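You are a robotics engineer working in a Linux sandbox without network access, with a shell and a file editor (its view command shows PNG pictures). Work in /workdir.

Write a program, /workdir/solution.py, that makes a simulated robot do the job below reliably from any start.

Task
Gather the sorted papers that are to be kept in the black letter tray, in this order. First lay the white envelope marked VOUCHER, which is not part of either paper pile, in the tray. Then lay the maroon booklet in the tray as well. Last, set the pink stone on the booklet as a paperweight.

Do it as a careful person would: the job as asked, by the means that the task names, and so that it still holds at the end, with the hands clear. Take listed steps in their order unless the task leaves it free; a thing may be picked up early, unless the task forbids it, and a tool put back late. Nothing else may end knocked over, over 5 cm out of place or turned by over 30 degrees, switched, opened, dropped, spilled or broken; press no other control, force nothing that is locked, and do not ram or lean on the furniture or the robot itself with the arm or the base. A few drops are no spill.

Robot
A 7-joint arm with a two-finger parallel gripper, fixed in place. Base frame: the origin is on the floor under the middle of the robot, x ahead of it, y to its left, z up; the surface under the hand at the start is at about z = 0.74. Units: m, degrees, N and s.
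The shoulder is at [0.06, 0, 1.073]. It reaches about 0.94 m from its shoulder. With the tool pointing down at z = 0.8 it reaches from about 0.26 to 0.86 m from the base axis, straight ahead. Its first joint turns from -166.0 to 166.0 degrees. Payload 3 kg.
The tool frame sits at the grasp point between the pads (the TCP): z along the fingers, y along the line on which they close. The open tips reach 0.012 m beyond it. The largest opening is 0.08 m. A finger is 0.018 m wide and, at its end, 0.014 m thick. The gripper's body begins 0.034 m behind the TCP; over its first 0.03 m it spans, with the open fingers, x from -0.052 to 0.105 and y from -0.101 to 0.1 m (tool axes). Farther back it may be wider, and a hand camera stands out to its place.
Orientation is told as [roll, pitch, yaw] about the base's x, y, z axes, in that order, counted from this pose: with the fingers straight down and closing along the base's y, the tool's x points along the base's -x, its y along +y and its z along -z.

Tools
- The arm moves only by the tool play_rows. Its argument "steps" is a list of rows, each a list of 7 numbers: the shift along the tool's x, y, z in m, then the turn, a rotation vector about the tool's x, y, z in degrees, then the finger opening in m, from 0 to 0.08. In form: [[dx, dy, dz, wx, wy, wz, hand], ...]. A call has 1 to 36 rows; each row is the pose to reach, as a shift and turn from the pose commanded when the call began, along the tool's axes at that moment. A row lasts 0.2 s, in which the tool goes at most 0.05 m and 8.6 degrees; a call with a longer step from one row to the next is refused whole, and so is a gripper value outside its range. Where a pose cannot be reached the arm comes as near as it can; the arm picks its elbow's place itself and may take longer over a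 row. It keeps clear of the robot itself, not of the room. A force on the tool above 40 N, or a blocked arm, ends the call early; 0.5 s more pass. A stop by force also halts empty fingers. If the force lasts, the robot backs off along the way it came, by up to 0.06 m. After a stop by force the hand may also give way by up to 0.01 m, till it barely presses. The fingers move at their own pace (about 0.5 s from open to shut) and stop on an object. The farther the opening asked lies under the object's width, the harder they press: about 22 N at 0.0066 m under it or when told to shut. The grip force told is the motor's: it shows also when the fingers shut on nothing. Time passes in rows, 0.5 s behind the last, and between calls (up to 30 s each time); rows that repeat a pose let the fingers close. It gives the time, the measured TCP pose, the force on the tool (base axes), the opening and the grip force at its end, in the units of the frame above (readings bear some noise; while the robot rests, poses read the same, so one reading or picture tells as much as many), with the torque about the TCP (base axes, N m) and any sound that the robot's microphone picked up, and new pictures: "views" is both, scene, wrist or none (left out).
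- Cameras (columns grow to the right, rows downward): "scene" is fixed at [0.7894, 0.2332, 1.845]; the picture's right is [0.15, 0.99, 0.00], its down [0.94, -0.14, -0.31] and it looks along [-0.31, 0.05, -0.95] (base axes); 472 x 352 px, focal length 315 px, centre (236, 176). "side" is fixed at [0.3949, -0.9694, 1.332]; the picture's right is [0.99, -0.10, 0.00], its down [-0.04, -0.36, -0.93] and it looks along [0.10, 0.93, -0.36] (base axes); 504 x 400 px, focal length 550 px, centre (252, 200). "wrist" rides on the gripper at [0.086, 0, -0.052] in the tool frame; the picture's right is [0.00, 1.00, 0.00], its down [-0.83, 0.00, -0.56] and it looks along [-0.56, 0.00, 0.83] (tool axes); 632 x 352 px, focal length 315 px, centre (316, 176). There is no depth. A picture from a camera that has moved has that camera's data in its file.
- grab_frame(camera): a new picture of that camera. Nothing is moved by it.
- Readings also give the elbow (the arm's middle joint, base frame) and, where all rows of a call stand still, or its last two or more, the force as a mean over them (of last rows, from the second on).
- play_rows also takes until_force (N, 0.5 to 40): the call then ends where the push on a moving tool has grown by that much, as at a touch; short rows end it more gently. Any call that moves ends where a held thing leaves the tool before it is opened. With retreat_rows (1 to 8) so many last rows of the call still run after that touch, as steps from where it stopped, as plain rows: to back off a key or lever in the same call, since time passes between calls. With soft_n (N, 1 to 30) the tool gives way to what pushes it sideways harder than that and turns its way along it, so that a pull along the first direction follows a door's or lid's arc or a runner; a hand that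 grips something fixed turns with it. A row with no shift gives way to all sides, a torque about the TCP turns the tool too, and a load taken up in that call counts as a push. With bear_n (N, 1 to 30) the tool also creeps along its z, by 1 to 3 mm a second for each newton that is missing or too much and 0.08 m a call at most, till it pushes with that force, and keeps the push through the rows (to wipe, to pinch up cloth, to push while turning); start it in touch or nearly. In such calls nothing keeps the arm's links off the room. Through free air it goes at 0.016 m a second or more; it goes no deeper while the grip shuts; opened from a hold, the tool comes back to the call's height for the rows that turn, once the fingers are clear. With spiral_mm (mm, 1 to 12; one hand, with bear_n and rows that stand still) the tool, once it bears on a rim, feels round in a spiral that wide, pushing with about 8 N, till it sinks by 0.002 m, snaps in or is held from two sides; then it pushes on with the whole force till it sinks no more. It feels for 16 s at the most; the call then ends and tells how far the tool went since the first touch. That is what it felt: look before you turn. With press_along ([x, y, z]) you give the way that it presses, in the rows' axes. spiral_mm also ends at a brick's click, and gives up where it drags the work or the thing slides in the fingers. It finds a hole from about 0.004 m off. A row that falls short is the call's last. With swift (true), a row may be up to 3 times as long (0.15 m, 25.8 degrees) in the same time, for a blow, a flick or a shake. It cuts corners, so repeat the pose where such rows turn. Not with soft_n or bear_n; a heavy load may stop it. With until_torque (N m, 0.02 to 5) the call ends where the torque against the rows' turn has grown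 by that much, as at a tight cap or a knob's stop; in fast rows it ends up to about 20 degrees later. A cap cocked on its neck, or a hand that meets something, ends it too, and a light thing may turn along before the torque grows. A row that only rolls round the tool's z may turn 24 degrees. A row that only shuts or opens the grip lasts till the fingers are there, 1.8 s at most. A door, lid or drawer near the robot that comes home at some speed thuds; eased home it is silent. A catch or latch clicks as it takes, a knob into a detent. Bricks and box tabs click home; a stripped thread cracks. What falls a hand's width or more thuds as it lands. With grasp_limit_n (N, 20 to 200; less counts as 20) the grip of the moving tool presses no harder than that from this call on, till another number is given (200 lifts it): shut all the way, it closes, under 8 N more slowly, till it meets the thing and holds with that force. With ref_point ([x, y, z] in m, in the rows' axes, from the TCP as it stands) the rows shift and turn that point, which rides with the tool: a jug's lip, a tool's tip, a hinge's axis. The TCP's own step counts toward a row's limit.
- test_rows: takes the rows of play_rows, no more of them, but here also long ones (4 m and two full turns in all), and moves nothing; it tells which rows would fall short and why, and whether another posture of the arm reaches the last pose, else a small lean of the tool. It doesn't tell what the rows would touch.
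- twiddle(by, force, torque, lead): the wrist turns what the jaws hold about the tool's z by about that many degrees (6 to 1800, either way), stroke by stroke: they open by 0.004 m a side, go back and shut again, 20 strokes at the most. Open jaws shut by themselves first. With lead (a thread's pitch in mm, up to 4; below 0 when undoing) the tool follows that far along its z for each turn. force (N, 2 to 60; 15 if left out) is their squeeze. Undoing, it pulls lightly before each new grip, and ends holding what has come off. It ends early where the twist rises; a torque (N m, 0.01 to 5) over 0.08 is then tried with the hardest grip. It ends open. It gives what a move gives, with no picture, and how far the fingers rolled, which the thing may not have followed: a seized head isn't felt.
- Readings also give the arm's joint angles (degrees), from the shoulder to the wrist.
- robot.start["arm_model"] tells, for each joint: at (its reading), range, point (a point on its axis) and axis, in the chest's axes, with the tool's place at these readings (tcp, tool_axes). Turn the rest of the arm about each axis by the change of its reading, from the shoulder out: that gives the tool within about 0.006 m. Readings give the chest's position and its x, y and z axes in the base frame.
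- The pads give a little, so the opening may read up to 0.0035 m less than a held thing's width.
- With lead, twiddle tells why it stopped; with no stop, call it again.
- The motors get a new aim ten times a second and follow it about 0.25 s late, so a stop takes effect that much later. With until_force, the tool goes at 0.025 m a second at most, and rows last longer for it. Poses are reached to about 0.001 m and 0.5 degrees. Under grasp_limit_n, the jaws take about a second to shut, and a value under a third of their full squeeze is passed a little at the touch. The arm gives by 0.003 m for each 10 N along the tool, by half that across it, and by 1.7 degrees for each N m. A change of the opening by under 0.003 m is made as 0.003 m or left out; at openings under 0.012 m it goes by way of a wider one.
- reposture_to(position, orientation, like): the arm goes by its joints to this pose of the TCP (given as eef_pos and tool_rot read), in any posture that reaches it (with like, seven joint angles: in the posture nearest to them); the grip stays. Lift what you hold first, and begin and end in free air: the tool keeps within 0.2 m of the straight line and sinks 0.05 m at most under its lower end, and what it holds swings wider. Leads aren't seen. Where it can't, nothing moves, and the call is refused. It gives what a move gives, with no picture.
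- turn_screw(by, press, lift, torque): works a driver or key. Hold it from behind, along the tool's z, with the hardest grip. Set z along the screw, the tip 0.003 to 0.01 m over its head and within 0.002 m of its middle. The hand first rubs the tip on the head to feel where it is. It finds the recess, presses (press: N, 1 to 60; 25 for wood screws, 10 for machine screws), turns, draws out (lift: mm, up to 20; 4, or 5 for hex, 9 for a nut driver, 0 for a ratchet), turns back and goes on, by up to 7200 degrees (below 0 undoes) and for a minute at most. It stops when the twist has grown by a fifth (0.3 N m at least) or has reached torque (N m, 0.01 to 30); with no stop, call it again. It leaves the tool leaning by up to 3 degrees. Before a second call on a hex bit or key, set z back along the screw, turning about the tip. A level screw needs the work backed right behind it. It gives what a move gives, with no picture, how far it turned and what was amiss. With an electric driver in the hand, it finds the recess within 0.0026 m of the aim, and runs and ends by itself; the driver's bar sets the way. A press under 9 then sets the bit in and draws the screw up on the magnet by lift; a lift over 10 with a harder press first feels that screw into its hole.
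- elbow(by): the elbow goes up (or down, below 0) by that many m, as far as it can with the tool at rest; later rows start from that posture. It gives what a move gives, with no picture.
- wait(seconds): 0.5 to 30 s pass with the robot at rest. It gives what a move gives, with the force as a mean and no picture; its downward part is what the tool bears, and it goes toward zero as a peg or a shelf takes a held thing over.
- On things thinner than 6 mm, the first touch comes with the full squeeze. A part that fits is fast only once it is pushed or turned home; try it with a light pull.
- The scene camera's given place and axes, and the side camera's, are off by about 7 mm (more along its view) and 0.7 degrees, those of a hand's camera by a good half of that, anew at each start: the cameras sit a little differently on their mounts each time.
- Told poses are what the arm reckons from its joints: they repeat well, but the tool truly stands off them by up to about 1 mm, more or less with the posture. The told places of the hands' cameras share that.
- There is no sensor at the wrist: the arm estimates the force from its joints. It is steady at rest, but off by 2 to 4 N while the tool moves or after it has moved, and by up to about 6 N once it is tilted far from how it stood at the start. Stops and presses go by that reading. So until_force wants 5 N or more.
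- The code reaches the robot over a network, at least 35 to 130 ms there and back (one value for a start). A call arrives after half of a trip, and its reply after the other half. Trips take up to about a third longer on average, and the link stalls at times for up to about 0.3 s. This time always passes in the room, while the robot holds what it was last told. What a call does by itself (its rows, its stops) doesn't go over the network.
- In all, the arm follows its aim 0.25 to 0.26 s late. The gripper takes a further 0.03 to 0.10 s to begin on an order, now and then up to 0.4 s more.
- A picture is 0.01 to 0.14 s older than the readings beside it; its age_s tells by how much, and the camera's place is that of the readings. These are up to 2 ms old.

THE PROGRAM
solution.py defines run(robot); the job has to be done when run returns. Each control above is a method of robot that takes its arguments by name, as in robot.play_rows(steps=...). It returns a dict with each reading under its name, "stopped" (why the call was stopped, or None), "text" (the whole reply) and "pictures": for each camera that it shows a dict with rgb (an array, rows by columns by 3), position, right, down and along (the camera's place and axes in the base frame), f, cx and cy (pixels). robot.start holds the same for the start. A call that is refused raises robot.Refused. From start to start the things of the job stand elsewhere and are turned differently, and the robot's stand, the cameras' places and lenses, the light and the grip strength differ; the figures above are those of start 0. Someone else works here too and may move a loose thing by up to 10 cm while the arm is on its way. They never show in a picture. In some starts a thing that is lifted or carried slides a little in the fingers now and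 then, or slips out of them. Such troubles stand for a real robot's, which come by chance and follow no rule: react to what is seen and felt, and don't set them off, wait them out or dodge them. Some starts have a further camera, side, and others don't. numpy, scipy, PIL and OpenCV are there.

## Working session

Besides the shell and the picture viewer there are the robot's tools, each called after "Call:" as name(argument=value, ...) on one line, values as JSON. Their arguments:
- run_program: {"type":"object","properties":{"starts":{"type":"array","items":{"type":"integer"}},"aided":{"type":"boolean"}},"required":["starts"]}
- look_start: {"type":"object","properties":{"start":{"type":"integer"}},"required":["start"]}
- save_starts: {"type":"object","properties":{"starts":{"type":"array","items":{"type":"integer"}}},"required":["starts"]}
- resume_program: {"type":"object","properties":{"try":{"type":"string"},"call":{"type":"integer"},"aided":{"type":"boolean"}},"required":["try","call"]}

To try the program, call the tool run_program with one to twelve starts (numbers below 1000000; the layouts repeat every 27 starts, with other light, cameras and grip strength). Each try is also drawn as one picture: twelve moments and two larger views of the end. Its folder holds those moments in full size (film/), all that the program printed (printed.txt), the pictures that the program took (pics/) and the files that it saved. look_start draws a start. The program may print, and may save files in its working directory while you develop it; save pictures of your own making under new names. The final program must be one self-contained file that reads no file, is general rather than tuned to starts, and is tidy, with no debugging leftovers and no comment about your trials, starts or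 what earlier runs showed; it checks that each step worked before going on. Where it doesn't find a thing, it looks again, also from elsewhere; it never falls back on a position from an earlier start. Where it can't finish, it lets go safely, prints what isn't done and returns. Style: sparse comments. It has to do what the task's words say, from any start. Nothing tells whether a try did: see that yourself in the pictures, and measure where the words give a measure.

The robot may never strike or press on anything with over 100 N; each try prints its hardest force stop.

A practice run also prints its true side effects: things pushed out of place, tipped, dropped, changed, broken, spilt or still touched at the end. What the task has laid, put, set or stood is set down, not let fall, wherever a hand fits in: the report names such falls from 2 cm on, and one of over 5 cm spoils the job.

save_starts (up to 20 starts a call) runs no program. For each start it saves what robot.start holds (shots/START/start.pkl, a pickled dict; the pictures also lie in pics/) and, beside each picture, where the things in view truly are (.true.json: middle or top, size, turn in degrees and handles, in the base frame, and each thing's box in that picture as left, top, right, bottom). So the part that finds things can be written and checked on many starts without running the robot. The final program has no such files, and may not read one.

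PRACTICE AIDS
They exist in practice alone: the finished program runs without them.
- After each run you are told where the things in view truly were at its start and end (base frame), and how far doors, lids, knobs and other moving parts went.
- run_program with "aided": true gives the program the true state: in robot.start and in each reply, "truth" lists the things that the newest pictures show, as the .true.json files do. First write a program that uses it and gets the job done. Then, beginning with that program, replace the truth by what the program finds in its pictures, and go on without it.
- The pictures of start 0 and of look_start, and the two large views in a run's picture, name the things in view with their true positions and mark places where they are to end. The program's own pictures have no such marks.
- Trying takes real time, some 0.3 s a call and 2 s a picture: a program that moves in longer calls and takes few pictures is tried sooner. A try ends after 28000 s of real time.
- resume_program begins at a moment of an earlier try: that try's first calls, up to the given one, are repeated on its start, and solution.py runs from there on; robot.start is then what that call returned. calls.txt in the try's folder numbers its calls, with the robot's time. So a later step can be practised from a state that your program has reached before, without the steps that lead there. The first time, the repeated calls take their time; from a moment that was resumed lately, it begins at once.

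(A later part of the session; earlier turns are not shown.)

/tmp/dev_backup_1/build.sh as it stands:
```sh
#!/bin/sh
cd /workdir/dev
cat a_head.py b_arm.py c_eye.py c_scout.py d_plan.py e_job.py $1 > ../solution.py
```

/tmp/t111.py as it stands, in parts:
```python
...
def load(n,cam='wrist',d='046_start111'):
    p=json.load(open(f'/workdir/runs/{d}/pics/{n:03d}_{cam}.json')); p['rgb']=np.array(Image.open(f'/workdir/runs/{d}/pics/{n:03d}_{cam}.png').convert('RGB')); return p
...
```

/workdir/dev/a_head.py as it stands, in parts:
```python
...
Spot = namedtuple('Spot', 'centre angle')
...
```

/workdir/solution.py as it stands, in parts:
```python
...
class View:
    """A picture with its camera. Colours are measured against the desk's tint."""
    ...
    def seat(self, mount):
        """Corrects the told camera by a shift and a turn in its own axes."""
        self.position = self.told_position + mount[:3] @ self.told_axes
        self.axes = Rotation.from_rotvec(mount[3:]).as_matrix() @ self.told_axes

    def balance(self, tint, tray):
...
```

```bash
cd /workdir; cat dev/c_eye.py; cat dev/f_trace.py; cat dev/build.sh
```

```text
def ramp(value, low, high):
    return np.clip((value - low) / (high - low), 0, 1)


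def local(points, spot):
    return (points - spot.centre) @ unit(np.array([0, 90]) + spot.angle).T


def beyond(points, spot, length, width):
    """How far points lie outside a rectangle."""
    return (np.abs(local(points, spot)) - [length / 2, width / 2]).max(-1)


class View:
    """A picture with its camera. Colours are measured against the desk's tint."""

    def __init__(self, picture, opening=None):
        self.told_axes = np.array([picture[k] for k in ('right', 'down', 'along')], float)
        self.told_position = np.array(picture['position'], float)
        self.f, self.middle = picture['f'], np.array([picture['cx'], picture['cy']]) - 0.5
        self.rgb = cv2.GaussianBlur(picture['rgb'].astype(np.float32), (0, 0), 0.9)
        self.pixels = np.stack(np.meshgrid(*map(np.arange, self.rgb.shape[1::-1])), -1)
        self.clear = np.ones(self.rgb.shape[:2], bool)
        if opening is not None:
            x, y = np.moveaxis((self.pixels - self.middle) / self.f, -1, 0)
            inner = opening / 0.2 - 0.11
            self.clear = (y < 0.25) | (np.abs(x) < inner) | (np.abs(x) > inner + 0.3 + 1.3 * (y - 0.25))
        self.blown = (self.rgb.min(2) > 244) & (self.rgb.max(2) > 252)
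        grey = self.rgb.mean(2)
        self.light = grey / np.percentile(grey[self.clear], 92)
        self.seat(np.zeros(6))

    def seat(self, mount):
        """Corrects the told camera by a shift and a turn in its own axes."""
        self.position = self.told_position + mount[:3] @ self.told_axes
        self.axes = Rotation.from_rotvec(mount[3:]).as_matrix() @ self.told_axes

    def balance(self, tint, tray):
        red, green, blue = np.moveaxis(np.log(self.rgb / tint + 4), -1, 0)
        self.red, self.blue = red - green, blue - green
        self.maroon = np.minimum(ramp(self.red, 0.2, 0.55), ramp(self.blue, -0.02, 0.14))
        # Paper is bluer than the desk, and its blue is the first to clip.
        bluer = (self.blue - self.red / 2) / 0.07 + 0.8 * ramp(self.rgb[..., 2], 246, 255)
        self.white = np.clip(bluer, -0.4, 1.4) * ramp(self.light, 0.4, 0.6)
        if tray is not None:
            # In the tray's shade it loses that blue, but nothing else there is light.
            floor = beyond(self.ground(self.pixels, DESK_Z + TRAY_FLOOR), tray, TRAY_LENGTH, TRAY_WIDTH) < -0.005
            self.white[floor] = ramp(self.light[floor], 0.4, 0.6)
        self.black = (1 - ramp(self.light, 0.35, 0.55)) * (1 - self.maroon)

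    def shows(self, paper):
        return self.white if paper is ENVELOPE else self.maroon

    def project(self, points):
        seen = (points - self.position) @ self.axes.T
        return self.middle + self.f * seen[..., :2] / np.maximum(seen[..., 2:], 1e-3)

    def rays(self, pixels):
        rays = lift((pixels - self.middle) / self.f, 1.0) @ self.axes
        return rays / norm(rays)[..., None]

    def ground(self, pixels, z):
        rays = self.rays(pixels)
        return self.position[:2] + rays[..., :2] * (z - self.position[2]) / np.minimum(rays[..., 2:], -1e-3)

    def sample(self, image, xy, z):
        """Values of an image at points on a level; NaN where they are out of sight."""
        at = np.moveaxis(self.project(lift(xy, z))[..., ::-1], -1, 0)
        return ndimage.map_coordinates(np.where(self.clear, image, np.nan), at, order=1, cval=np.nan)

    def edges(self, image, xy, outward, z, reach):
        """Where an image drops most on short lines through the points, and by how much."""
        t = np.arange(-reach - 0.004, reach + 0.0041, 0.0005)
        lines = self.sample(image, xy[:, None] + t[:, None] * outward[..., None, :], z)
        drop = -ndimage.gaussian_filter1d(lines, 3, order=1, truncate=2.7)[:, 8:-8]
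        best, rows = np.nan_to_num(drop, nan=-1).argmax(1) + 8, np.arange(len(xy))
        return xy + t[best, None] * outward, lines[rows, best - 8] - lines[rows, best + 8]


def guess_desk(views, shoulder):
    """The front edge, roughly: a long straight line with light behind it and the dark floor before it."""
    yaws, distances = np.arange(-180.0, 10, 2), np.arange(0.1, 0.45, 0.01)
    u, v = np.meshgrid(np.arange(-0.6, 0.8, 0.025), np.arange(0.0, 0.6, 0.01))
    score = np.zeros((len(yaws), len(distances)))
    for view in views:
        for i, yaw in enumerate(yaws):
            bright = view.sample(ramp(view.light, 0.3, 0.55), Desk(yaw, shoulder, 0).at(np.stack([u, v], -1)), DESK_Z)
            at = lambda step: bright[10 + step:10 + step + len(distances)]
            score[i] += np.nansum(at(1) * at(4) * at(9) * (1 - at(-1)) * (1 - at(-4)), 1) * 0.025
    i, j = np.unravel_index(score.argmax(), score.shape)
    return Desk(yaws[i], shoulder + distances[j] * unit(yaws[i] + 90), 0.6) if score[i, j] > 0.25 else None


def measure_desk(view, desk, shoulder):
    """The front edge and the right end, from a picture taken over the desk along that edge."""
    for reach in (0.06, 0.015):
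        us = np.arange(0.1, 0.62, 0.005)
        found, drop = view.edges(view.light, desk.at(np.c_[us, 0 * us]), -desk.axes[1], DESK_Z, reach)
        u, v = desk.uv(found[drop > 0.35]).T
        if len(u) < 25:
            return None
        pairs = np.argwhere(u[:, None] - u > 0.05).T
        slopes = (v[pairs[0]] - v[pairs[1]]) / (u[pairs[0]] - u[pairs[1]])
        near = np.abs(v - v[pairs[0], None] - slopes[:, None] * (u - u[pairs[0], None])) < 0.0012
        near = near[near.sum(1).argmax()]
        slope, offset = np.polyfit(u[near], v[near], 1)
        yaw = desk.yaw + np.degrees(np.arctan(slope))
        inward = unit(yaw + 90)
        desk = Desk(yaw, shoulder + inward * ((desk.at([0, offset]) - shoulder) @ inward), desk.end)
    us = np.arange(0.45, 1.0, 0.002)
    strip = desk.at(np.stack(np.meshgrid(us, np.arange(0.02, 0.36, 0.01)), -1))
    profile = np.ma.median(np.ma.masked_invalid(view.sample(view.light, strip, DESK_Z)), 0).filled(0)
    ends = np.flatnonzero(profile[8:] < 0.8 * profile[:-8])
    if near.sum() < 20 or not len(ends):
        return None
    return Desk(desk.yaw, desk.origin, us[ends[0] + 7])


def desk_tint(view, desk):
    on_desk = desk.inset(view.ground(view.pixels, DESK_Z))
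    colours = view.rgb[view.clear & (on_desk > 0.02) & (view.light > 0.6) & (view.rgb.max(2) < 252)]
    return np.median(colours / colours.mean(1, keepdims=True), 0)


def rectangles(view, image, desk, z, length, width, count):
    """The places on the desk where a rectangle stands out most from what lies round it."""
    cell = 0.005
    grid = desk.at(np.stack(np.meshgrid(np.arange(-0.7, desk.end + 0.1, cell), np.arange(-0.12, 0.55, cell)), -1))
    plan = np.nan_to_num(view.sample(image, grid, z)).astype(np.float32)
    span = np.arange(-int(0.75 * length / cell), int(0.75 * length / cell) + 1) * cell
    window = np.stack(np.meshgrid(span, span), -1)
    angles, scores = np.arange(0, 180, 5), []
    for angle in angles:
        out = beyond(window, Spot(0, angle), length, width)
        inside, ring = out < -0.002, (out > 0.003) & (out < 0.025)
        scores.append(cv2.filter2D(plan, -1, inside / inside.sum() - ring / ring.sum(), borderType=cv2.BORDER_CONSTANT))
    score, angle = np.max(scores, 0), angles[np.argmax(scores, 0)] + desk.yaw
    for _ in range(count):
        peak = np.unravel_index(score.argmax(), score.shape)
        if score[peak] < 0.15:
            return
        yield Spot(grid[peak], angle[peak])
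        score[norm(grid - grid[peak]) < width] = 0


def fit_paper(view, paper, spot, z):
    """Fits the paper's outline, give or take a little in scale, to the edges near a spot."""
    steps, scale = np.linspace(0.06, 0.94, 24)[:, None, None], 1.0

    def misfit(x, points):
        return beyond(points, Spot(x[:2], np.degrees(x[2])), paper.length * x[3], paper.width * x[3])

    for reach in (0.014, 0.007, 0.004):
        ends = corners(*spot, paper.length * scale, paper.width * scale)
        points = (ends + steps * (np.roll(ends, -1, 0) - ends)).reshape(-1, 2)
        outward = np.tile(unit(spot.angle + np.array([90, 180, 270, 0])), (24, 1))
        found, drop = view.edges(view.shows(paper), points, outward, z, reach)
        strong = drop > 0.22
        if strong.sum() < 12:
            return None
        x = optimize.least_squares(lambda x: np.r_[misfit(x, found[strong]), 0.02 * (x[3] - 1)],
                                   [*spot.centre, np.radians(spot.angle), 1.0], loss='soft_l1', f_scale=0.001).x
        spot, scale = Spot(x[:2], np.degrees(x[2])), np.clip(x[3], 0.93, 1.07)
    good = strong & (np.abs(misfit(np.r_[x[:3], scale], found)) < 0.003)
    sides = good.reshape(24, 4).mean(0)
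    sure = sides[1::2].min() > 0.25 and sides[::2].max() > 0.6 and sides.mean() > 0.58
    return Sighting(spot, sure, sides.mean(), view.project(lift(found[good], z)))


def fit_mount(pairs, paper, z):
    """The wrist camera's error on its mount, from views of one paper; None if they disagree."""
    def misfit(x):
        spot, out = Spot(x[6:8], np.degrees(x[8])), []
        for view, sighting in pairs:
            view.seat(x[:6])
            out.append(beyond(view.ground(sighting.pixels, z), spot, paper.length + x[9], paper.width + x[10]))
        return np.r_[np.concatenate(out), x[:3] * 0.6, x[3:6] * 0.5, x[9:] * 1.5]

    first = pairs[0][1].spot
    fit = optimize.least_squares(misfit, np.r_[np.zeros(6), first.centre, np.radians(first.angle), 0, 0])
    return fit.x[:6] if np.percentile(np.abs(fit.fun), 80) < 0.0018 and norm(fit.x[:3]) < 0.018 else None


def tray_faces(spot):
    """The tray's floor and walls; the spot's angle points to the open front."""
    a, b, c, d = corners(*spot, TRAY_LENGTH, TRAY_WIDTH)
    wall = np.array([a + 0.12 * (d - a), a, b, c, d, d + 0.12 * (a - d)])
    low, high = lift(wall, DESK_Z), lift(wall, DESK_Z + TRAY_HEIGHT)
    return np.array([low[1:5]] + [[low[i], low[i + 1], high[i + 1], high[i]] for i in range(5)])


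def fit_tray(view, desk, guesses):
    """Shifts the tray's silhouette onto the black in a picture. Gives the spot and how well it fits."""
    on_desk = desk.inset(view.ground(view.pixels, DESK_Z)) > 0
    weight = (view.clear * (view.black * (1 + on_desk) - 1) * (1 - view.maroon)).astype(np.float32)

    def cover(x):
        mask = np.zeros(weight.shape, np.uint8)
        for face in view.project(tray_faces(Spot(x[:2], 300 * x[2]))):
            cv2.fillConvexPoly(mask, np.clip(face * 16, -1e6, 1e6).astype(np.int32), 1, shift=4)
        return mask

    def descend(x, size):
        options = dict(initial_simplex=x + size * np.eye(4, 3), xatol=0.0004, fatol=50)
        return optimize.minimize(lambda x: -np.vdot(weight, cover(x)), x, method='Nelder-Mead', options=options)

    starts = [np.r_[spot.centre, spot.angle / 300] for spot in guesses]
    best = min((descend(descend(x, 0.03).x, 0.008) for x in starts), key=lambda fit: fit.fun)
    inside = (cover(best.x) > 0) & view.clear
    return Spot(best.x[:2], 300 * best.x[2]), (view.black + view.maroon)[inside].sum() / max(inside.sum(), 1)


def see_stone(view, desk, z):
    """The corners of the stone's silhouette in pixels, or None. z is about its height."""
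    u, v = np.moveaxis(desk.uv(view.ground(view.pixels, z)), -1, 0)
    on_desk = (desk.inset(view.ground(view.pixels, DESK_Z)) > 0) & (u > desk.end - DESK_LENGTH) & (v < DESK_DEPTH)
    blush, scale = view.red + view.blue, view.f / (view.position[2] - z)
    brush = cv2.getStructuringElement(cv2.MORPH_ELLIPSE, (2 * int(max(0.004 * scale, 1)) + 1,) * 2)

    def solid(mask):
        mask = ndimage.median_filter(mask & on_desk & view.clear, 3)
        mask |= ndimage.binary_fill_holes(mask) & (view.red < 0.3) & (view.light > 0.5)
        return cv2.morphologyEx(mask.astype(np.uint8), cv2.MORPH_OPEN, brush)

    pink = (view.red > 0.1) & (view.red < 0.5) & (blush > 0.03) & (view.light > 0.25)
    away = ndimage.distance_transform_edt(solid(pink) == 0) / scale
    near = (away > 0) & (away < 0.03)
    if near.any():
        # Faces that mirror the light keep only a faint blush.
        pink |= near & (view.light > 0.85) & (view.red < 0.3) & (blush > np.median(blush[near]) + 0.035)
    best = 0, None
    for contour in cv2.findContours(solid(pink), cv2.RETR_EXTERNAL, cv2.CHAIN_APPROX_SIMPLE)[0]:
        hull = cv2.convexHull(contour)[:, 0]
        if len(hull) < 4 or cv2.contourArea(contour) < 0.6 * cv2.contourArea(hull):
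            continue
        area = cv2.contourArea(view.ground(hull, z).astype(np.float32)) * -view.rays(hull.mean(0))[2]
        if 0.3 < area / STONE_AREA < 2.2 and area > best[0]:
            best = area, hull
    return best[1]


def tangents(view, hull):
    """Planes through the camera that touch a silhouette where it is not cut off, as normals and offsets."""
    ways = unit(np.arange(0, 360, 10))
    reach = (hull - view.middle) @ ways.T
    column, row = hull[reach.argmax(0)].T
    whole = ndimage.binary_erosion(view.clear, iterations=6)[row, column]
    normals = (lift(ways, -reach.max(0) / view.f) @ view.axes)[whole]
    normals /= norm(normals)[:, None]
    return np.c_[normals, normals @ view.position]


def fit_stone(planes):
    """The pose in which the stone's shape touches the planes best, and by how much it misses them."""
    normals, offsets = planes[:, :3], planes[:, 3]
    random = np.random.default_rng(0)
    turns = Rotation.from_quat(random.normal(size=(6000, 4)))
    for spread in (0.15, 0.08, 0.04, 0.02, 0.01, 0):
        room = offsets - (normals @ turns.as_matrix() @ STONE_SHAPE.T).max(2)
        centres = room @ np.linalg.pinv(normals).T
        miss = np.abs(room - centres @ normals.T).mean(1)
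        best = np.argsort(miss)[:40]
        turns = Rotation.from_rotvec(random.normal(0, spread, (800, 3))) * turns[np.tile(best, 20)]
    axes = turns[0].as_matrix()
    if tilt(axes) < 15:
        axes = Rotation.from_euler('z', heading(axes[:, 0]), degrees=True).as_matrix()
    return Stone(centres[best[0]], axes), miss[best[0]]


# ---- development tracing (not part of the final file) ----
import pickle, inspect, traceback
LOG = open('log.txt', 'w')
np.set_printoptions(suppress=True, linewidth=200, precision=3)
def log(*a):
    print('  ' * len(STACK), *a, file=LOG, flush=True)
STACK, REC, T, JOB = [], [], {}, []
NAMES = {'voucher envelope': 'envelope', 'maroon booklet': 'booklet', 'letter tray': 'tray', 'rose quartz stone': 'stone'}

class Spy:
    def __init__(self, robot):
        self._r, self.start, self.Refused, self.n, self.last = robot, robot.start, robot.Refused, 0, robot.start
        self.note(robot.start, 'start')
    def note(self, r, name):
        for t in r.get('truth') or []:
            if 'centre' in t:
                old = T.get(t['name'])
                if old and t['name'] in NAMES and (norm(np.array(old['centre']) - t['centre']) > 0.003 or t.get('tilt') != old.get('tilt')):
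                    log('~', NAMES[t['name']], np.subtract(t['centre'], old['centre']), round(wrap(t['yaw'] - old['yaw'])), 'z', t['centre'][2], 'tilt', t.get('tilt'), '#%d' % self.n)
                T[t['name']] = t
            elif t['name'] == 'letter tray':
                T['traytop'] = t
        if name != 'grab_frame': self.last = r
        if r.get('stopped') and 'grown' not in r['stopped'] and not ('until' in self.kw and '40 N' not in r['stopped']): log('STOP', '#%d' % self.n, r['stopped'][:150])
        if 'sound' in r.get('text', '').lower() or 'thud' in r.get('text', ''): log('SOUND', [l for l in r['text'].split('\n') if 'sound' in l.lower() or 'thud' in l])
        for cam, p in (r.get('pictures') or {}).items():
            REC.append(dict(tag=STACK[-1] if STACK else 'start', stack=list(STACK), cam=cam, pic=p, T=dict(T), n=self.n, mount=JOB[0].scout.mount if JOB else None,
                            seen=[t['name'] for t in r.get('truth') or []], reply={k: v for k, v in self.last.items() if k not in ('pictures', 'truth')}))
    kw = ''
    def __getattr__(self, name):
        def call(**kw):
            self.kw = ' '.join(kw)
            r = getattr(self._r, name)(**kw); self.n += 1
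            self.note(r, name)
            return r
        return call

def tspot(n):
    if n == 'tray': t = T.get('traytop'); return t and Spot(np.array(t['top'][:2]), t['yaw'] + 270)
    t = T.get({v: k for k, v in NAMES.items()}[n])
    return t and Spot(np.array(t['centre'][:3 if n == 'stone' else 2]), t['yaw'] + (0 if n == 'envelope' else 90))

def show(x):
    d = JOB[0].scout.desk
    if isinstance(x, Paper): return x.name
    if isinstance(x, Stone): return f'{d.uv(x.centre[:2])} foot {foot(x):.3f} tilt {tilt(x.axes):.0f}'
    if isinstance(x, Spot): return f'{d.uv(x.centre[:2])} {wrap(x.angle - d.yaw, 180):.0f}'
    if isinstance(x, np.ndarray) and len(x) == 2: return str(d.uv(x))
    if isinstance(x, (float, np.floating)): return f'{x:.3f}'
    return '' if isinstance(x, Planner) else str(x)

def trace(cls, name, enter=False):
    f = getattr(cls, name)
    def g(self, *a):
        if enter: log(name, *map(show, a))
        STACK.append(name); n0 = len(REC)
        try: r = f(self, *a)
        finally: STACK.pop()
        arm, extra = JOB[0].arm, ''
        if name.startswith('find'):
            t = tspot(a[0].name if a else name[5:])
            if t and name == 'find_stone': extra = f"err {(1000 * (r.centre - r.axes @ [.003, 0, -.003] - t.centre)).round(1)} {tilt(r.axes) - T['rose quartz stone']['tilt']:.0f}"
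            elif t: extra = f'err {(1000 * (r.centre - t.centre)).round(1)} {wrap(r.angle - t.angle, 360 if name == "find_tray" else 180):.1f}'
            extra += f' pics {len(REC) - n0}'
        if name == 'calibrate': extra = f'{self.mount[:3] * 1000} {np.degrees(self.mount[3:])} pics {len(REC) - n0}'
        if name == 'survey' and 'rose quartz stone' in T:
            st = T['rose quartz stone']; extra = f"desk yaw {self.desk.yaw:.2f} stone uv {self.desk.uv(st['centre'][:2]) - [self.desk.end, 0]}"
        if name in ('take', 'lay', 'move_stone', 'carry_stone'): extra = f'w {arm.width} q {arm.joints.round()}'
        if not (name.endswith('still_there') and r) and not (name == 'stroke'): log(name, *([] if enter else map(show, a[:1])), '->', show(r), extra, '#%d' % arm.robot.n)
        return r
    setattr(cls, name, g)
for n in ('survey', 'calibrate', 'find', 'find_tray', 'find_stone', 'still_there', 'stone_still_there'): trace(Scout, n)
for n in ('take', 'lay', 'move_stone', 'carry_stone', 'drag_stone', 'let_go'): trace(Job, n)
trace(Job, 'stroke', True)
_plan = StonePlanner.plan
def plan(self, *a):
    r = _plan(self, *a); log('plan', r and r[0], r and r[1]); return r
StonePlanner.plan = plan
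_feel = Arm.feel
def feel(self, goal, *a):
    n = self.robot.n; r = _feel(self, goal, *a); (self.robot.n - n > 1 or not r or "stone" in STACK[-1]) and log("feel", r, (1000 * (self.pose - goal)[:3]).round(), 'calls', self.robot.n - n, self.robot.last['contact_force'], bool(self.stopped)); return r
Arm.feel = feel
_do = Job.do
def do(self):
    JOB.append(self); _do(self)
Job.do = do
_run = run
def run(robot):
    try: _run(Spy(robot))
    finally: pickle.dump(REC, open('rec.pkl', 'wb'))
#!/bin/sh
cd /workdir/dev
cat a_head.py b_arm.py c_eye.py c_scout.py d_plan.py d_stone.py e_job.py $1 > ../solution.py
```

```bash
cd /workdir; dev/build.sh; cat > /tmp/t121.py <<'E'
import sys, pickle, numpy as np, cv2
sys.path.insert(0,'/workdir')
from solution import *
R = pickle.load(open('/workdir/runs/049_start121/rec.pkl','rb'))
ims=[]
for r in R[:60]:
    if r['tag']=='still_there' or (r['tag']=='find' and 20<r['n']<40):
        print(r['n'], r['tag'], r['reply']['eef_pos'], r['reply']['tool_rot'], r['reply']['gripper_width'])
        ims.append(r['pic']['rgb'])
ims=ims[:9]
while len(ims)%3: ims.append(ims[0]*0)
cv2.imwrite('/tmp/m.png', np.vstack([np.hstack(ims[i:i+3]) for i in range(0,len(ims),3)])[...,::-1])
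E
python3 /tmp/t121.py
```

```text
21 find [0.3423, 0.2398, 1.1402] [-0.3, 19.8, 39.9] 0.08
23 find [0.6637, -0.1131, 1.0497] [0.1, 0.3, -10.4] 0.08
25 find [0.7154, -0.1813, 0.9506] [0.2, 0.1, -15.5] 0.08
27 find [0.7151, -0.1809, 0.9504] [0.1, 0.0, -15.5] 0.08
29 find [0.6997, -0.2299, 0.9497] [0.0, -0.1, 54.8] 0.08
31 still_there [0.8244, -0.1978, 0.8799] [0.2, 19.9, 149.7] 0.0
34 find [0.7152, -0.1799, 0.9506] [-0.1, -0.1, -15.4] 0.08
36 find [0.7156, -0.1819, 0.9499] [0.0, 0.0, -15.4] 0.08
38 find [0.6995, -0.231, 0.9498] [0.1, 0.1, 54.7] 0.08
40 still_there [0.8251, -0.1968, 0.8796] [0.2, 20.1, 149.6] 0.0
46 still_there [0.8275, -0.1916, 0.88] [-0.2, 20.2, 150.1] 0.0
54 still_there [0.8281, -0.1911, 0.8805] [0.1, 20.2, 150.3] 0.0
63 still_there [0.8251, -0.197, 0.8802] [-0.2, 20.1, 149.6] 0.0
75 still_there [0.8251, -0.1965, 0.8809] [0.2, 19.9, 149.6] 0.0
83 still_there [0.8273, -0.1913, 0.8801] [-0.1, 20.0, 150.2] 0.0
92 still_there [0.8253, -0.1969, 0.8799] [0.3, 19.9, 149.6] 0.0
101 still_there [0.8244, -0.1964, 0.8804] [0.3, 20.2, 149.6] 0.0
110 still_there [0.8257, -0.1973, 0.8801] [0.2, 20.0, 149.6] 0.0
119 still_there [0.8252, -0.1958, 0.8797] [0.2, 20.0, 149.6] 0.0Traceback (most recent call last):
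  File "/tmp/t121.py", line 12, in <module>
    cv2.imwrite('/tmp/m.png', np.vstack([np.hstack(ims[i:i+3]) for i in range(0,len(ims),3)])[...,::-1])
                              ~~~~~~~~~^^^^^^^^^^^^^^^^^^^^^^^^^^^^^^^^^^^^^^^^^^^^^^^^^^^^^^
    return _nx.concatenate(arrs, 0, dtype=dtype, casting=casting)
           ~~~~~~~~~~~~~~~^^^^^^^^^^^^^^^^^^^^^^^^^^^^^^^^^^^^^^^
ValueError: all the input array dimensions except for the concatenation axis must match exactly, but along dimension 1, the array at index 0 has size 1736 and the array at index 1 has size 1896
```

View /tmp/m.png

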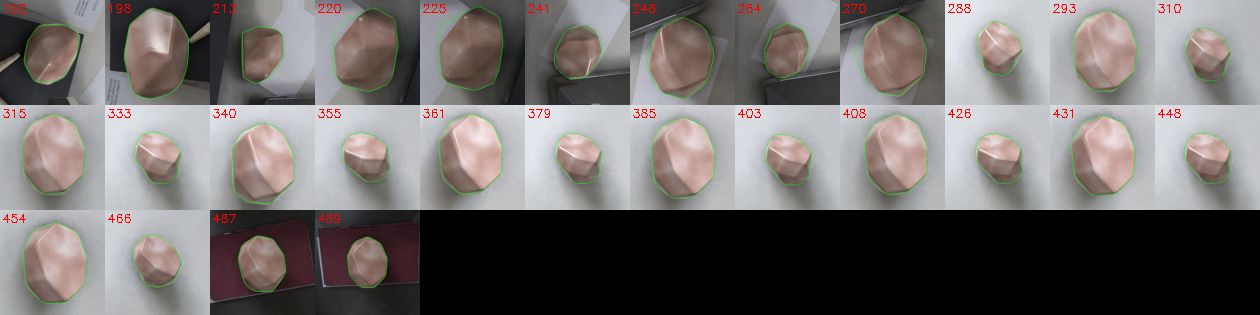

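```bash
cd /workdir; sed -i "s/ims.append(r\['pic'\]\['rgb'\])/ims.append(cv2.resize(r['pic']['rgb'],(632,352)))/; s/R\[:60\]/R[:22]/" /tmp/t121.py; python3 /tmp/t121.py
```

```text
21 find [0.3423, 0.2398, 1.1402] [-0.3, 19.8, 39.9] 0.08
23 find [0.6637, -0.1131, 1.0497] [0.1, 0.3, -10.4] 0.08
25 find [0.7154, -0.1813, 0.9506] [0.2, 0.1, -15.5] 0.08
27 find [0.7151, -0.1809, 0.9504] [0.1, 0.0, -15.5] 0.08
29 find [0.6997, -0.2299, 0.9497] [0.0, -0.1, 54.8] 0.08
31 still_there [0.8244, -0.1978, 0.8799] [0.2, 19.9, 149.7] 0.0
34 find [0.7152, -0.1799, 0.9506] [-0.1, -0.1, -15.4] 0.08
36 find [0.7156, -0.1819, 0.9499] [0.0, 0.0, -15.4] 0.08
```

View /tmp/m.png

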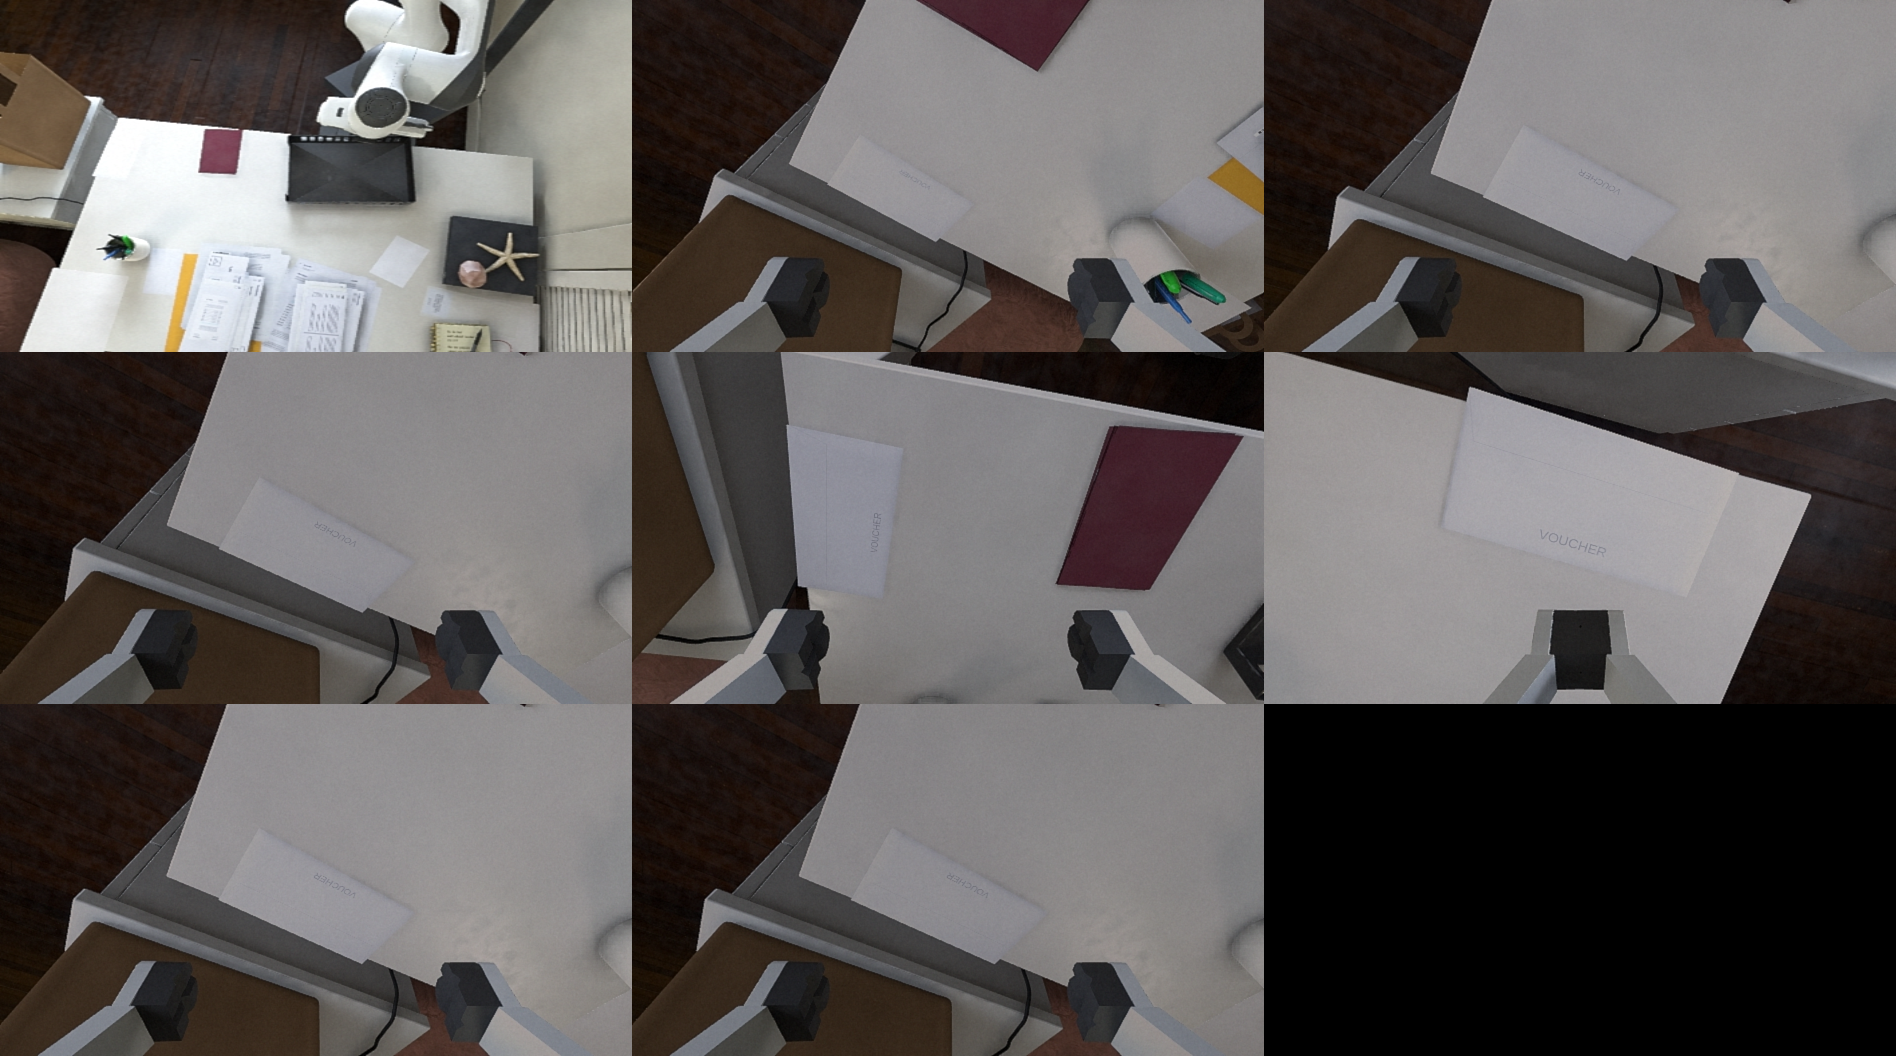

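```bash
cd /workdir; cat > /tmp/t121b.py <<'E'
import sys, pickle, numpy as np, cv2
sys.path.insert(0,'/workdir')
from solution import *
np.set_printoptions(precision=2, suppress=True, linewidth=160)
R = pickle.load(open('/workdir/runs/049_start121/rec.pkl','rb'))
# tint as in survey
views=[r for r in R if r['tag']=='survey']
for r in views: print(r['n'], r['cam'])
r=[r for r in views if r['cam']=='wrist'][-1]
v=View(r['pic'],0.08)
c=v.rgb[v.clear&(v.light>0.6)&(v.rgb.max(2)<252)]
tint=np.median(c/c.mean(1,keepdims=True),0); print(tint)
ims=[]
for r in [r for r in R if r['n'] in (25,29,31)]:
    v=View(r['pic'],r['reply']['gripper_width']); v.seat(r['mount']); v.balance(tint,None)
    ims.append(np.clip(v.white*128+64,0,255).astype(np.uint8))
    spot=Spot(np.array([0.843,-0.215]), 0)
cv2.imwrite('/tmp/m.png', np.hstack(ims))
E
python3 /tmp/t121b.py; cat dev/a_head.py dev/b_arm.py
```

```text
2 wrist
3 scene
6 wrist
[1.01 0.99 1.  ]
"""Lay the voucher envelope and the maroon booklet in the letter tray, then the stone on top.

Both papers are wider than the jaws, so each is slid part way over the desk's front edge,
taken by its faces with a level hand, and let down into the tray along the lower finger.
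"""
from collections import namedtuple

import cv2
import numpy as np
from scipy import ndimage, optimize, special
from scipy.spatial.transform import Rotation

Paper = namedtuple('Paper', 'name length width thick overhang')
Spot = namedtuple('Spot', 'centre angle')
Stone = namedtuple('Stone', 'centre axes')
Press = namedtuple('Press', 'at yaw pitch grip')
Sighting = namedtuple('Sighting', 'spot sure support pixels')

ENVELOPE = Paper('envelope', 0.190, 0.098, 0.002, 0.034)
BOOKLET = Paper('booklet', 0.180, 0.108, 0.004, 0.037)
TRAY_LENGTH, TRAY_WIDTH, TRAY_HEIGHT, TRAY_FLOOR = 0.345, 0.255, 0.065, 0.004
# The stone's corners about its centre of mass, as it stands on its flat base.
STONE_SHAPE = np.array([
    [31, -3, -25], [-37, 6, -25], [13, -22, -25], [-32, -17, -25], [-20, 28, -25], [11, 22, -25], [37, 6, -15],
    [-46, -6, -6], [-32, -26, -4], [34, 18, -2], [40, -7, 0], [11, 32, 2], [25, -28, 2], [-20, 31, 2], [-4, -33, 5],
    [-42, 16, 6], [-7, -17, 23], [36, -2, 25], [21, 22, 25], [24, -23, 27], [30, -17, 30], [-13, 10, 31]]) / 1000
STONE_AREA = 0.0044
DESK_LENGTH, DESK_DEPTH, DESK_Z = 1.22, 0.8, 0.74
HOVER_Z = DESK_Z + 0.14
LOOK_Z = DESK_Z + 0.21
HIGH_Z = DESK_Z + 0.31
CLUTTER = 0.39
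CAMERA = np.array([0.086, 0.0, -0.052])
CARRY_Z = DESK_Z + TRAY_HEIGHT + 0.095
HELD = 0.0005
TIP, PALM = 0.012, -0.034
OPEN = 0.08
SQUARE = 8.0
WIGGLE = 0.015
LEAN = 3.0
DOWN = np.diag([-1.0, 1.0, -1.0])


class GiveUp(Exception):
    pass


def unit(deg):
    a = np.radians(deg)
    return np.stack([np.cos(a), np.sin(a)], -1)


def heading(v):
    return np.degrees(np.arctan2(v[1], v[0]))


def wrap(deg, period=360.0):
    return (deg + period / 2) % period - period / 2


def norm(v):
    return np.linalg.norm(v, axis=-1)


def lift(xy, z):
    xy = np.asarray(xy, float)
    return np.concatenate([xy, np.broadcast_to(z, xy.shape[:-1])[..., None]], -1)


def pose(xy, z, yaw, roll=0.0, pitch=0.0):
    return np.array([xy[0], xy[1], z, roll, pitch, yaw], float)


def axes_of(p):
    return Rotation.from_euler('xyz', p[..., 3:], degrees=True).as_matrix() @ DOWN


def tilt(axes):
    return np.degrees(np.arccos(np.clip(axes[..., 2, 2], -1, 1)))


def foot(stone):
    return stone.centre[2] + (STONE_SHAPE @ stone.axes[2]).min()


def corners(centre, angle, length, width):
    signs = np.array([[1, 1], [-1, 1], [-1, -1], [1, -1]]) / 2
    along, across = unit(angle)[..., None, :], unit(angle + 90)[..., None, :]
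    return np.asarray(centre)[..., None, :] + signs[:, :1] * length * along + signs[:, 1:] * width * across


def outline(paper, centre, angle):
    return corners(centre, angle, paper.length, paper.width)


def gap(a, b):
    """Separation of rectangles given by their corners; below zero they overlap."""
    a, b = np.broadcast_arrays(a, b)
    sides = np.concatenate([np.diff(a[..., :3, :], axis=-2), np.diff(b[..., :3, :], axis=-2)], -2)
    sides = np.swapaxes(sides / norm(sides)[..., None], -1, -2)
    pa, pb = a @ sides, b @ sides
    return np.maximum(pa.min(-2) - pb.max(-2), pb.min(-2) - pa.max(-2)).max(-1)


class Desk:
    """Coordinates on the desk: u runs along the front edge to the right, v inward from it."""

    def __init__(self, yaw, origin, end):
        self.yaw, self.origin, self.end = yaw, np.asarray(origin), end
        self.axes = unit(np.array([yaw, yaw + 90]))

    def at(self, uv):
        return self.origin + np.asarray(uv) @ self.axes

    def uv(self, xy):
        return (np.asarray(xy) - self.origin) @ self.axes.T

    def inset(self, xy):
        uv = self.uv(xy)
        return np.minimum(uv[..., 1], self.end - uv[..., 0])

    def in_front(self, xy):
        """True on the desk's front strip, short of the piles and the box."""
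        return self.inset(xy) > -0.01 and self.uv(xy)[1] < CLUTTER


class Arm:
    """Moves between poses [x, y, z, roll, pitch, yaw] in straight lines."""

    # The camera, the gripper's sides and the wrist, in tool axes, each with the room that it needs.
    BULGES = np.array([[0.105, 0, -0.06, 0], [0, 0.101, -0.06, 0], [0, -0.101, -0.06, 0], [0, 0, -0.22, 0.06]])

    def __init__(self, robot):
        self.robot = robot
        model = robot.start['arm_model']
        shoulder = np.array(robot.start['chest position']) + model['point'][0]
        self.shoulder, self.shoulder_z = shoulder[:2], shoulder[2]
        self.grip, self.desk = OPEN, None
        self.pose = np.r_[robot.start['eef_pos'], robot.start['tool_rot']]
        self.read(robot.start, self.pose)

    def read(self, reply, aim):
        told = np.array(reply['tool_rot'], float)
        told = aim[3:] + wrap(told - aim[3:])
        reset = reply['stopped'] and 'measured one' in reply['stopped']
        self.pose = np.r_[reply['eef_pos'], told if reset or np.abs(told - aim[3:]).max() > 1.5 else aim[3:]]
        self.width = reply['gripper_width']
        self.stopped = reply['stopped']
        self.joints = np.array(reply['joint angles'])

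    @property
    def holding(self):
        return self.grip == 0 and self.width > HELD

    def play(self, poses, grip=None, **options):
        """Runs through the poses; false if it was stopped or fell short."""
        self.grip = self.grip if grip is None else grip
        parts = np.array_split(np.array(poses), -(-len(poses) // 36))
        for part in parts:
            axes = axes_of(self.pose)
            steps = [[*((p[:3] - self.pose[:3]) @ axes),
                      *Rotation.from_matrix(axes.T @ axes_of(p)).as_rotvec(degrees=True), self.grip] for p in part]
            self.read(self.robot.play_rows(steps=np.round(steps, 5).tolist(), **options), part[-1])
            if self.stopped or norm(self.pose[:3] - part[-1][:3]) > 0.015:
                return False
        return True

    def wall_room(self, p):
        """How far the hand stays from the desk's left end, where the wall is."""
        if self.desk is None:
            return np.inf
        u = self.desk.uv((p[:3] + self.BULGES[:, :3] @ axes_of(p).T)[:, :2])[:, 0]
        return (u - self.BULGES[:, 3]).min() - self.desk.end + DESK_LENGTH

    def off_wall(self, p):
        room = self.wall_room(p)
        return p if room >= 0 else p - np.r_[room * self.desk.axes[0], 0, 0, 0, 0]

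    def line(self, start, goal, step, spin):
        change = goal - start
        count = int(np.ceil(max(norm(change[:3]) / step, np.abs(change[3:]).sum() / spin, 1)))
        return [start + change * k / count for k in range(1, count + 1)]

    def move(self, *goals, grip=None, step=0.04, spin=7.0, **options):
        poses = [self.pose]
        for goal in goals:
            for p in self.line(poses[-1], goal, step, spin):
                poses += self.line(poses[-1], self.off_wall(p), 0.045, 8.0)
        poses = np.array(poses[1:])
        turned = np.cumsum(np.abs(np.diff(poses[:, 3:], axis=0, prepend=self.pose[None, 3:])).sum(1))
        return all(self.play(poses[turned // 160 == k], grip, **options) for k in np.unique(turned // 160))

    def feel(self, goal, step, slack, force=6):
        """Goes on until a touch; true if that is near the goal. An early one is felt again, as the force may err."""
        width = self.width
        for _ in range(3):
            before = self.pose
            self.move(goal, step=step, until_force=force)
            near = norm(self.pose[:3] - goal[:3]) < slack
            if near or norm(self.pose[:3] - before[:3]) < 0.004 or self.width < width - 0.01:
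                break
        return near

    def straighten(self, limit):
        """Brings the elbow back on top if it has swung aside. Only for use in free air."""
        if abs(self.joints[2]) < limit:
            return
        if abs(self.joints[2]) > 45 and self.pose[2] < LOOK_Z:
            # The hand dips on the way, the more the farther the elbow has to go.
            self.move(self.raised(LOOK_Z))
        bearing, here = self.bearing(self.pose[:2]), self.pose
        like = [bearing, self.joints[1] * np.cos(np.radians(self.joints[2])), 0, self.joints[3], 0,
                self.joints[5], bearing - here[5]]
        try:
            reply = self.robot.reposture_to(position=here[:3].tolist(), orientation=wrap(here[3:]).tolist(),
                                            like=[float(a) for a in like])
        except self.robot.Refused:
            return
        self.read(reply, here)

    def travel(self, goal, grip=None):
        """Goes to a pose by a way well above the things on the desk."""
        if self.pose[2] < HOVER_Z - 0.02:
            self.move(self.raised(HOVER_Z))
        self.straighten(25)
        for _ in range(2):
            arrived = self.move(np.r_[goal[:2], max(goal[2], HOVER_Z), goal[3:]], grip=grip)
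            self.straighten(40 if arrived else 0)
            if arrived:
                return abs(self.pose[2] - goal[2]) < 0.005 or self.move(goal)
        return False

    def raised(self, z):
        return np.r_[self.pose[:2], z, self.pose[3:]]

    def backed(self, distance, p=None):
        p = self.pose if p is None else p
        return np.r_[p[:3] - distance * axes_of(p)[:, 2], p[3:]]

    def bearing(self, xy):
        return heading((np.asarray(xy) - self.shoulder).T)

    def yaw_room(self, xy, yaw):
        """Degrees left to the wrist's stops."""
        twist = yaw - self.bearing(xy)
        return np.minimum(twist + 105, 195 - twist)

    def wrist(self, p):
        """Where the wrist is, from the shoulder."""
        axis = axes_of(p)[:, 2]
        back = p[:3] - 0.207 * axis - lift(self.shoulder, self.shoulder_z)
        outward = lift(unit(heading(back)), 0.0)
        outward -= axis * (outward @ axis)
        return back - 0.088 * outward / norm(outward)

    def bend(self, p):
        """The sixth joint's angle with the elbow on top."""
        wrist, axis = self.wrist(p), axes_of(p)[:, 2]
        forearm = np.arccos(min((norm(wrist) + 0.0475 / norm(wrist)) / 0.786, 1)) - np.arcsin(wrist[2] / norm(wrist))
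        return np.degrees(np.arctan2(-axis[2], axis[:2] @ unit(heading(wrist))) - forearm) - 12

    def reaches(self, p):
        wrist = self.wrist(p)
        return (norm(wrist) < 0.692 and norm(wrist[:2]) > 0.17 and self.bend(p) > -27
                and self.yaw_room(p[:2], p[5]) > 0 and self.wall_room(p) > 0)
```

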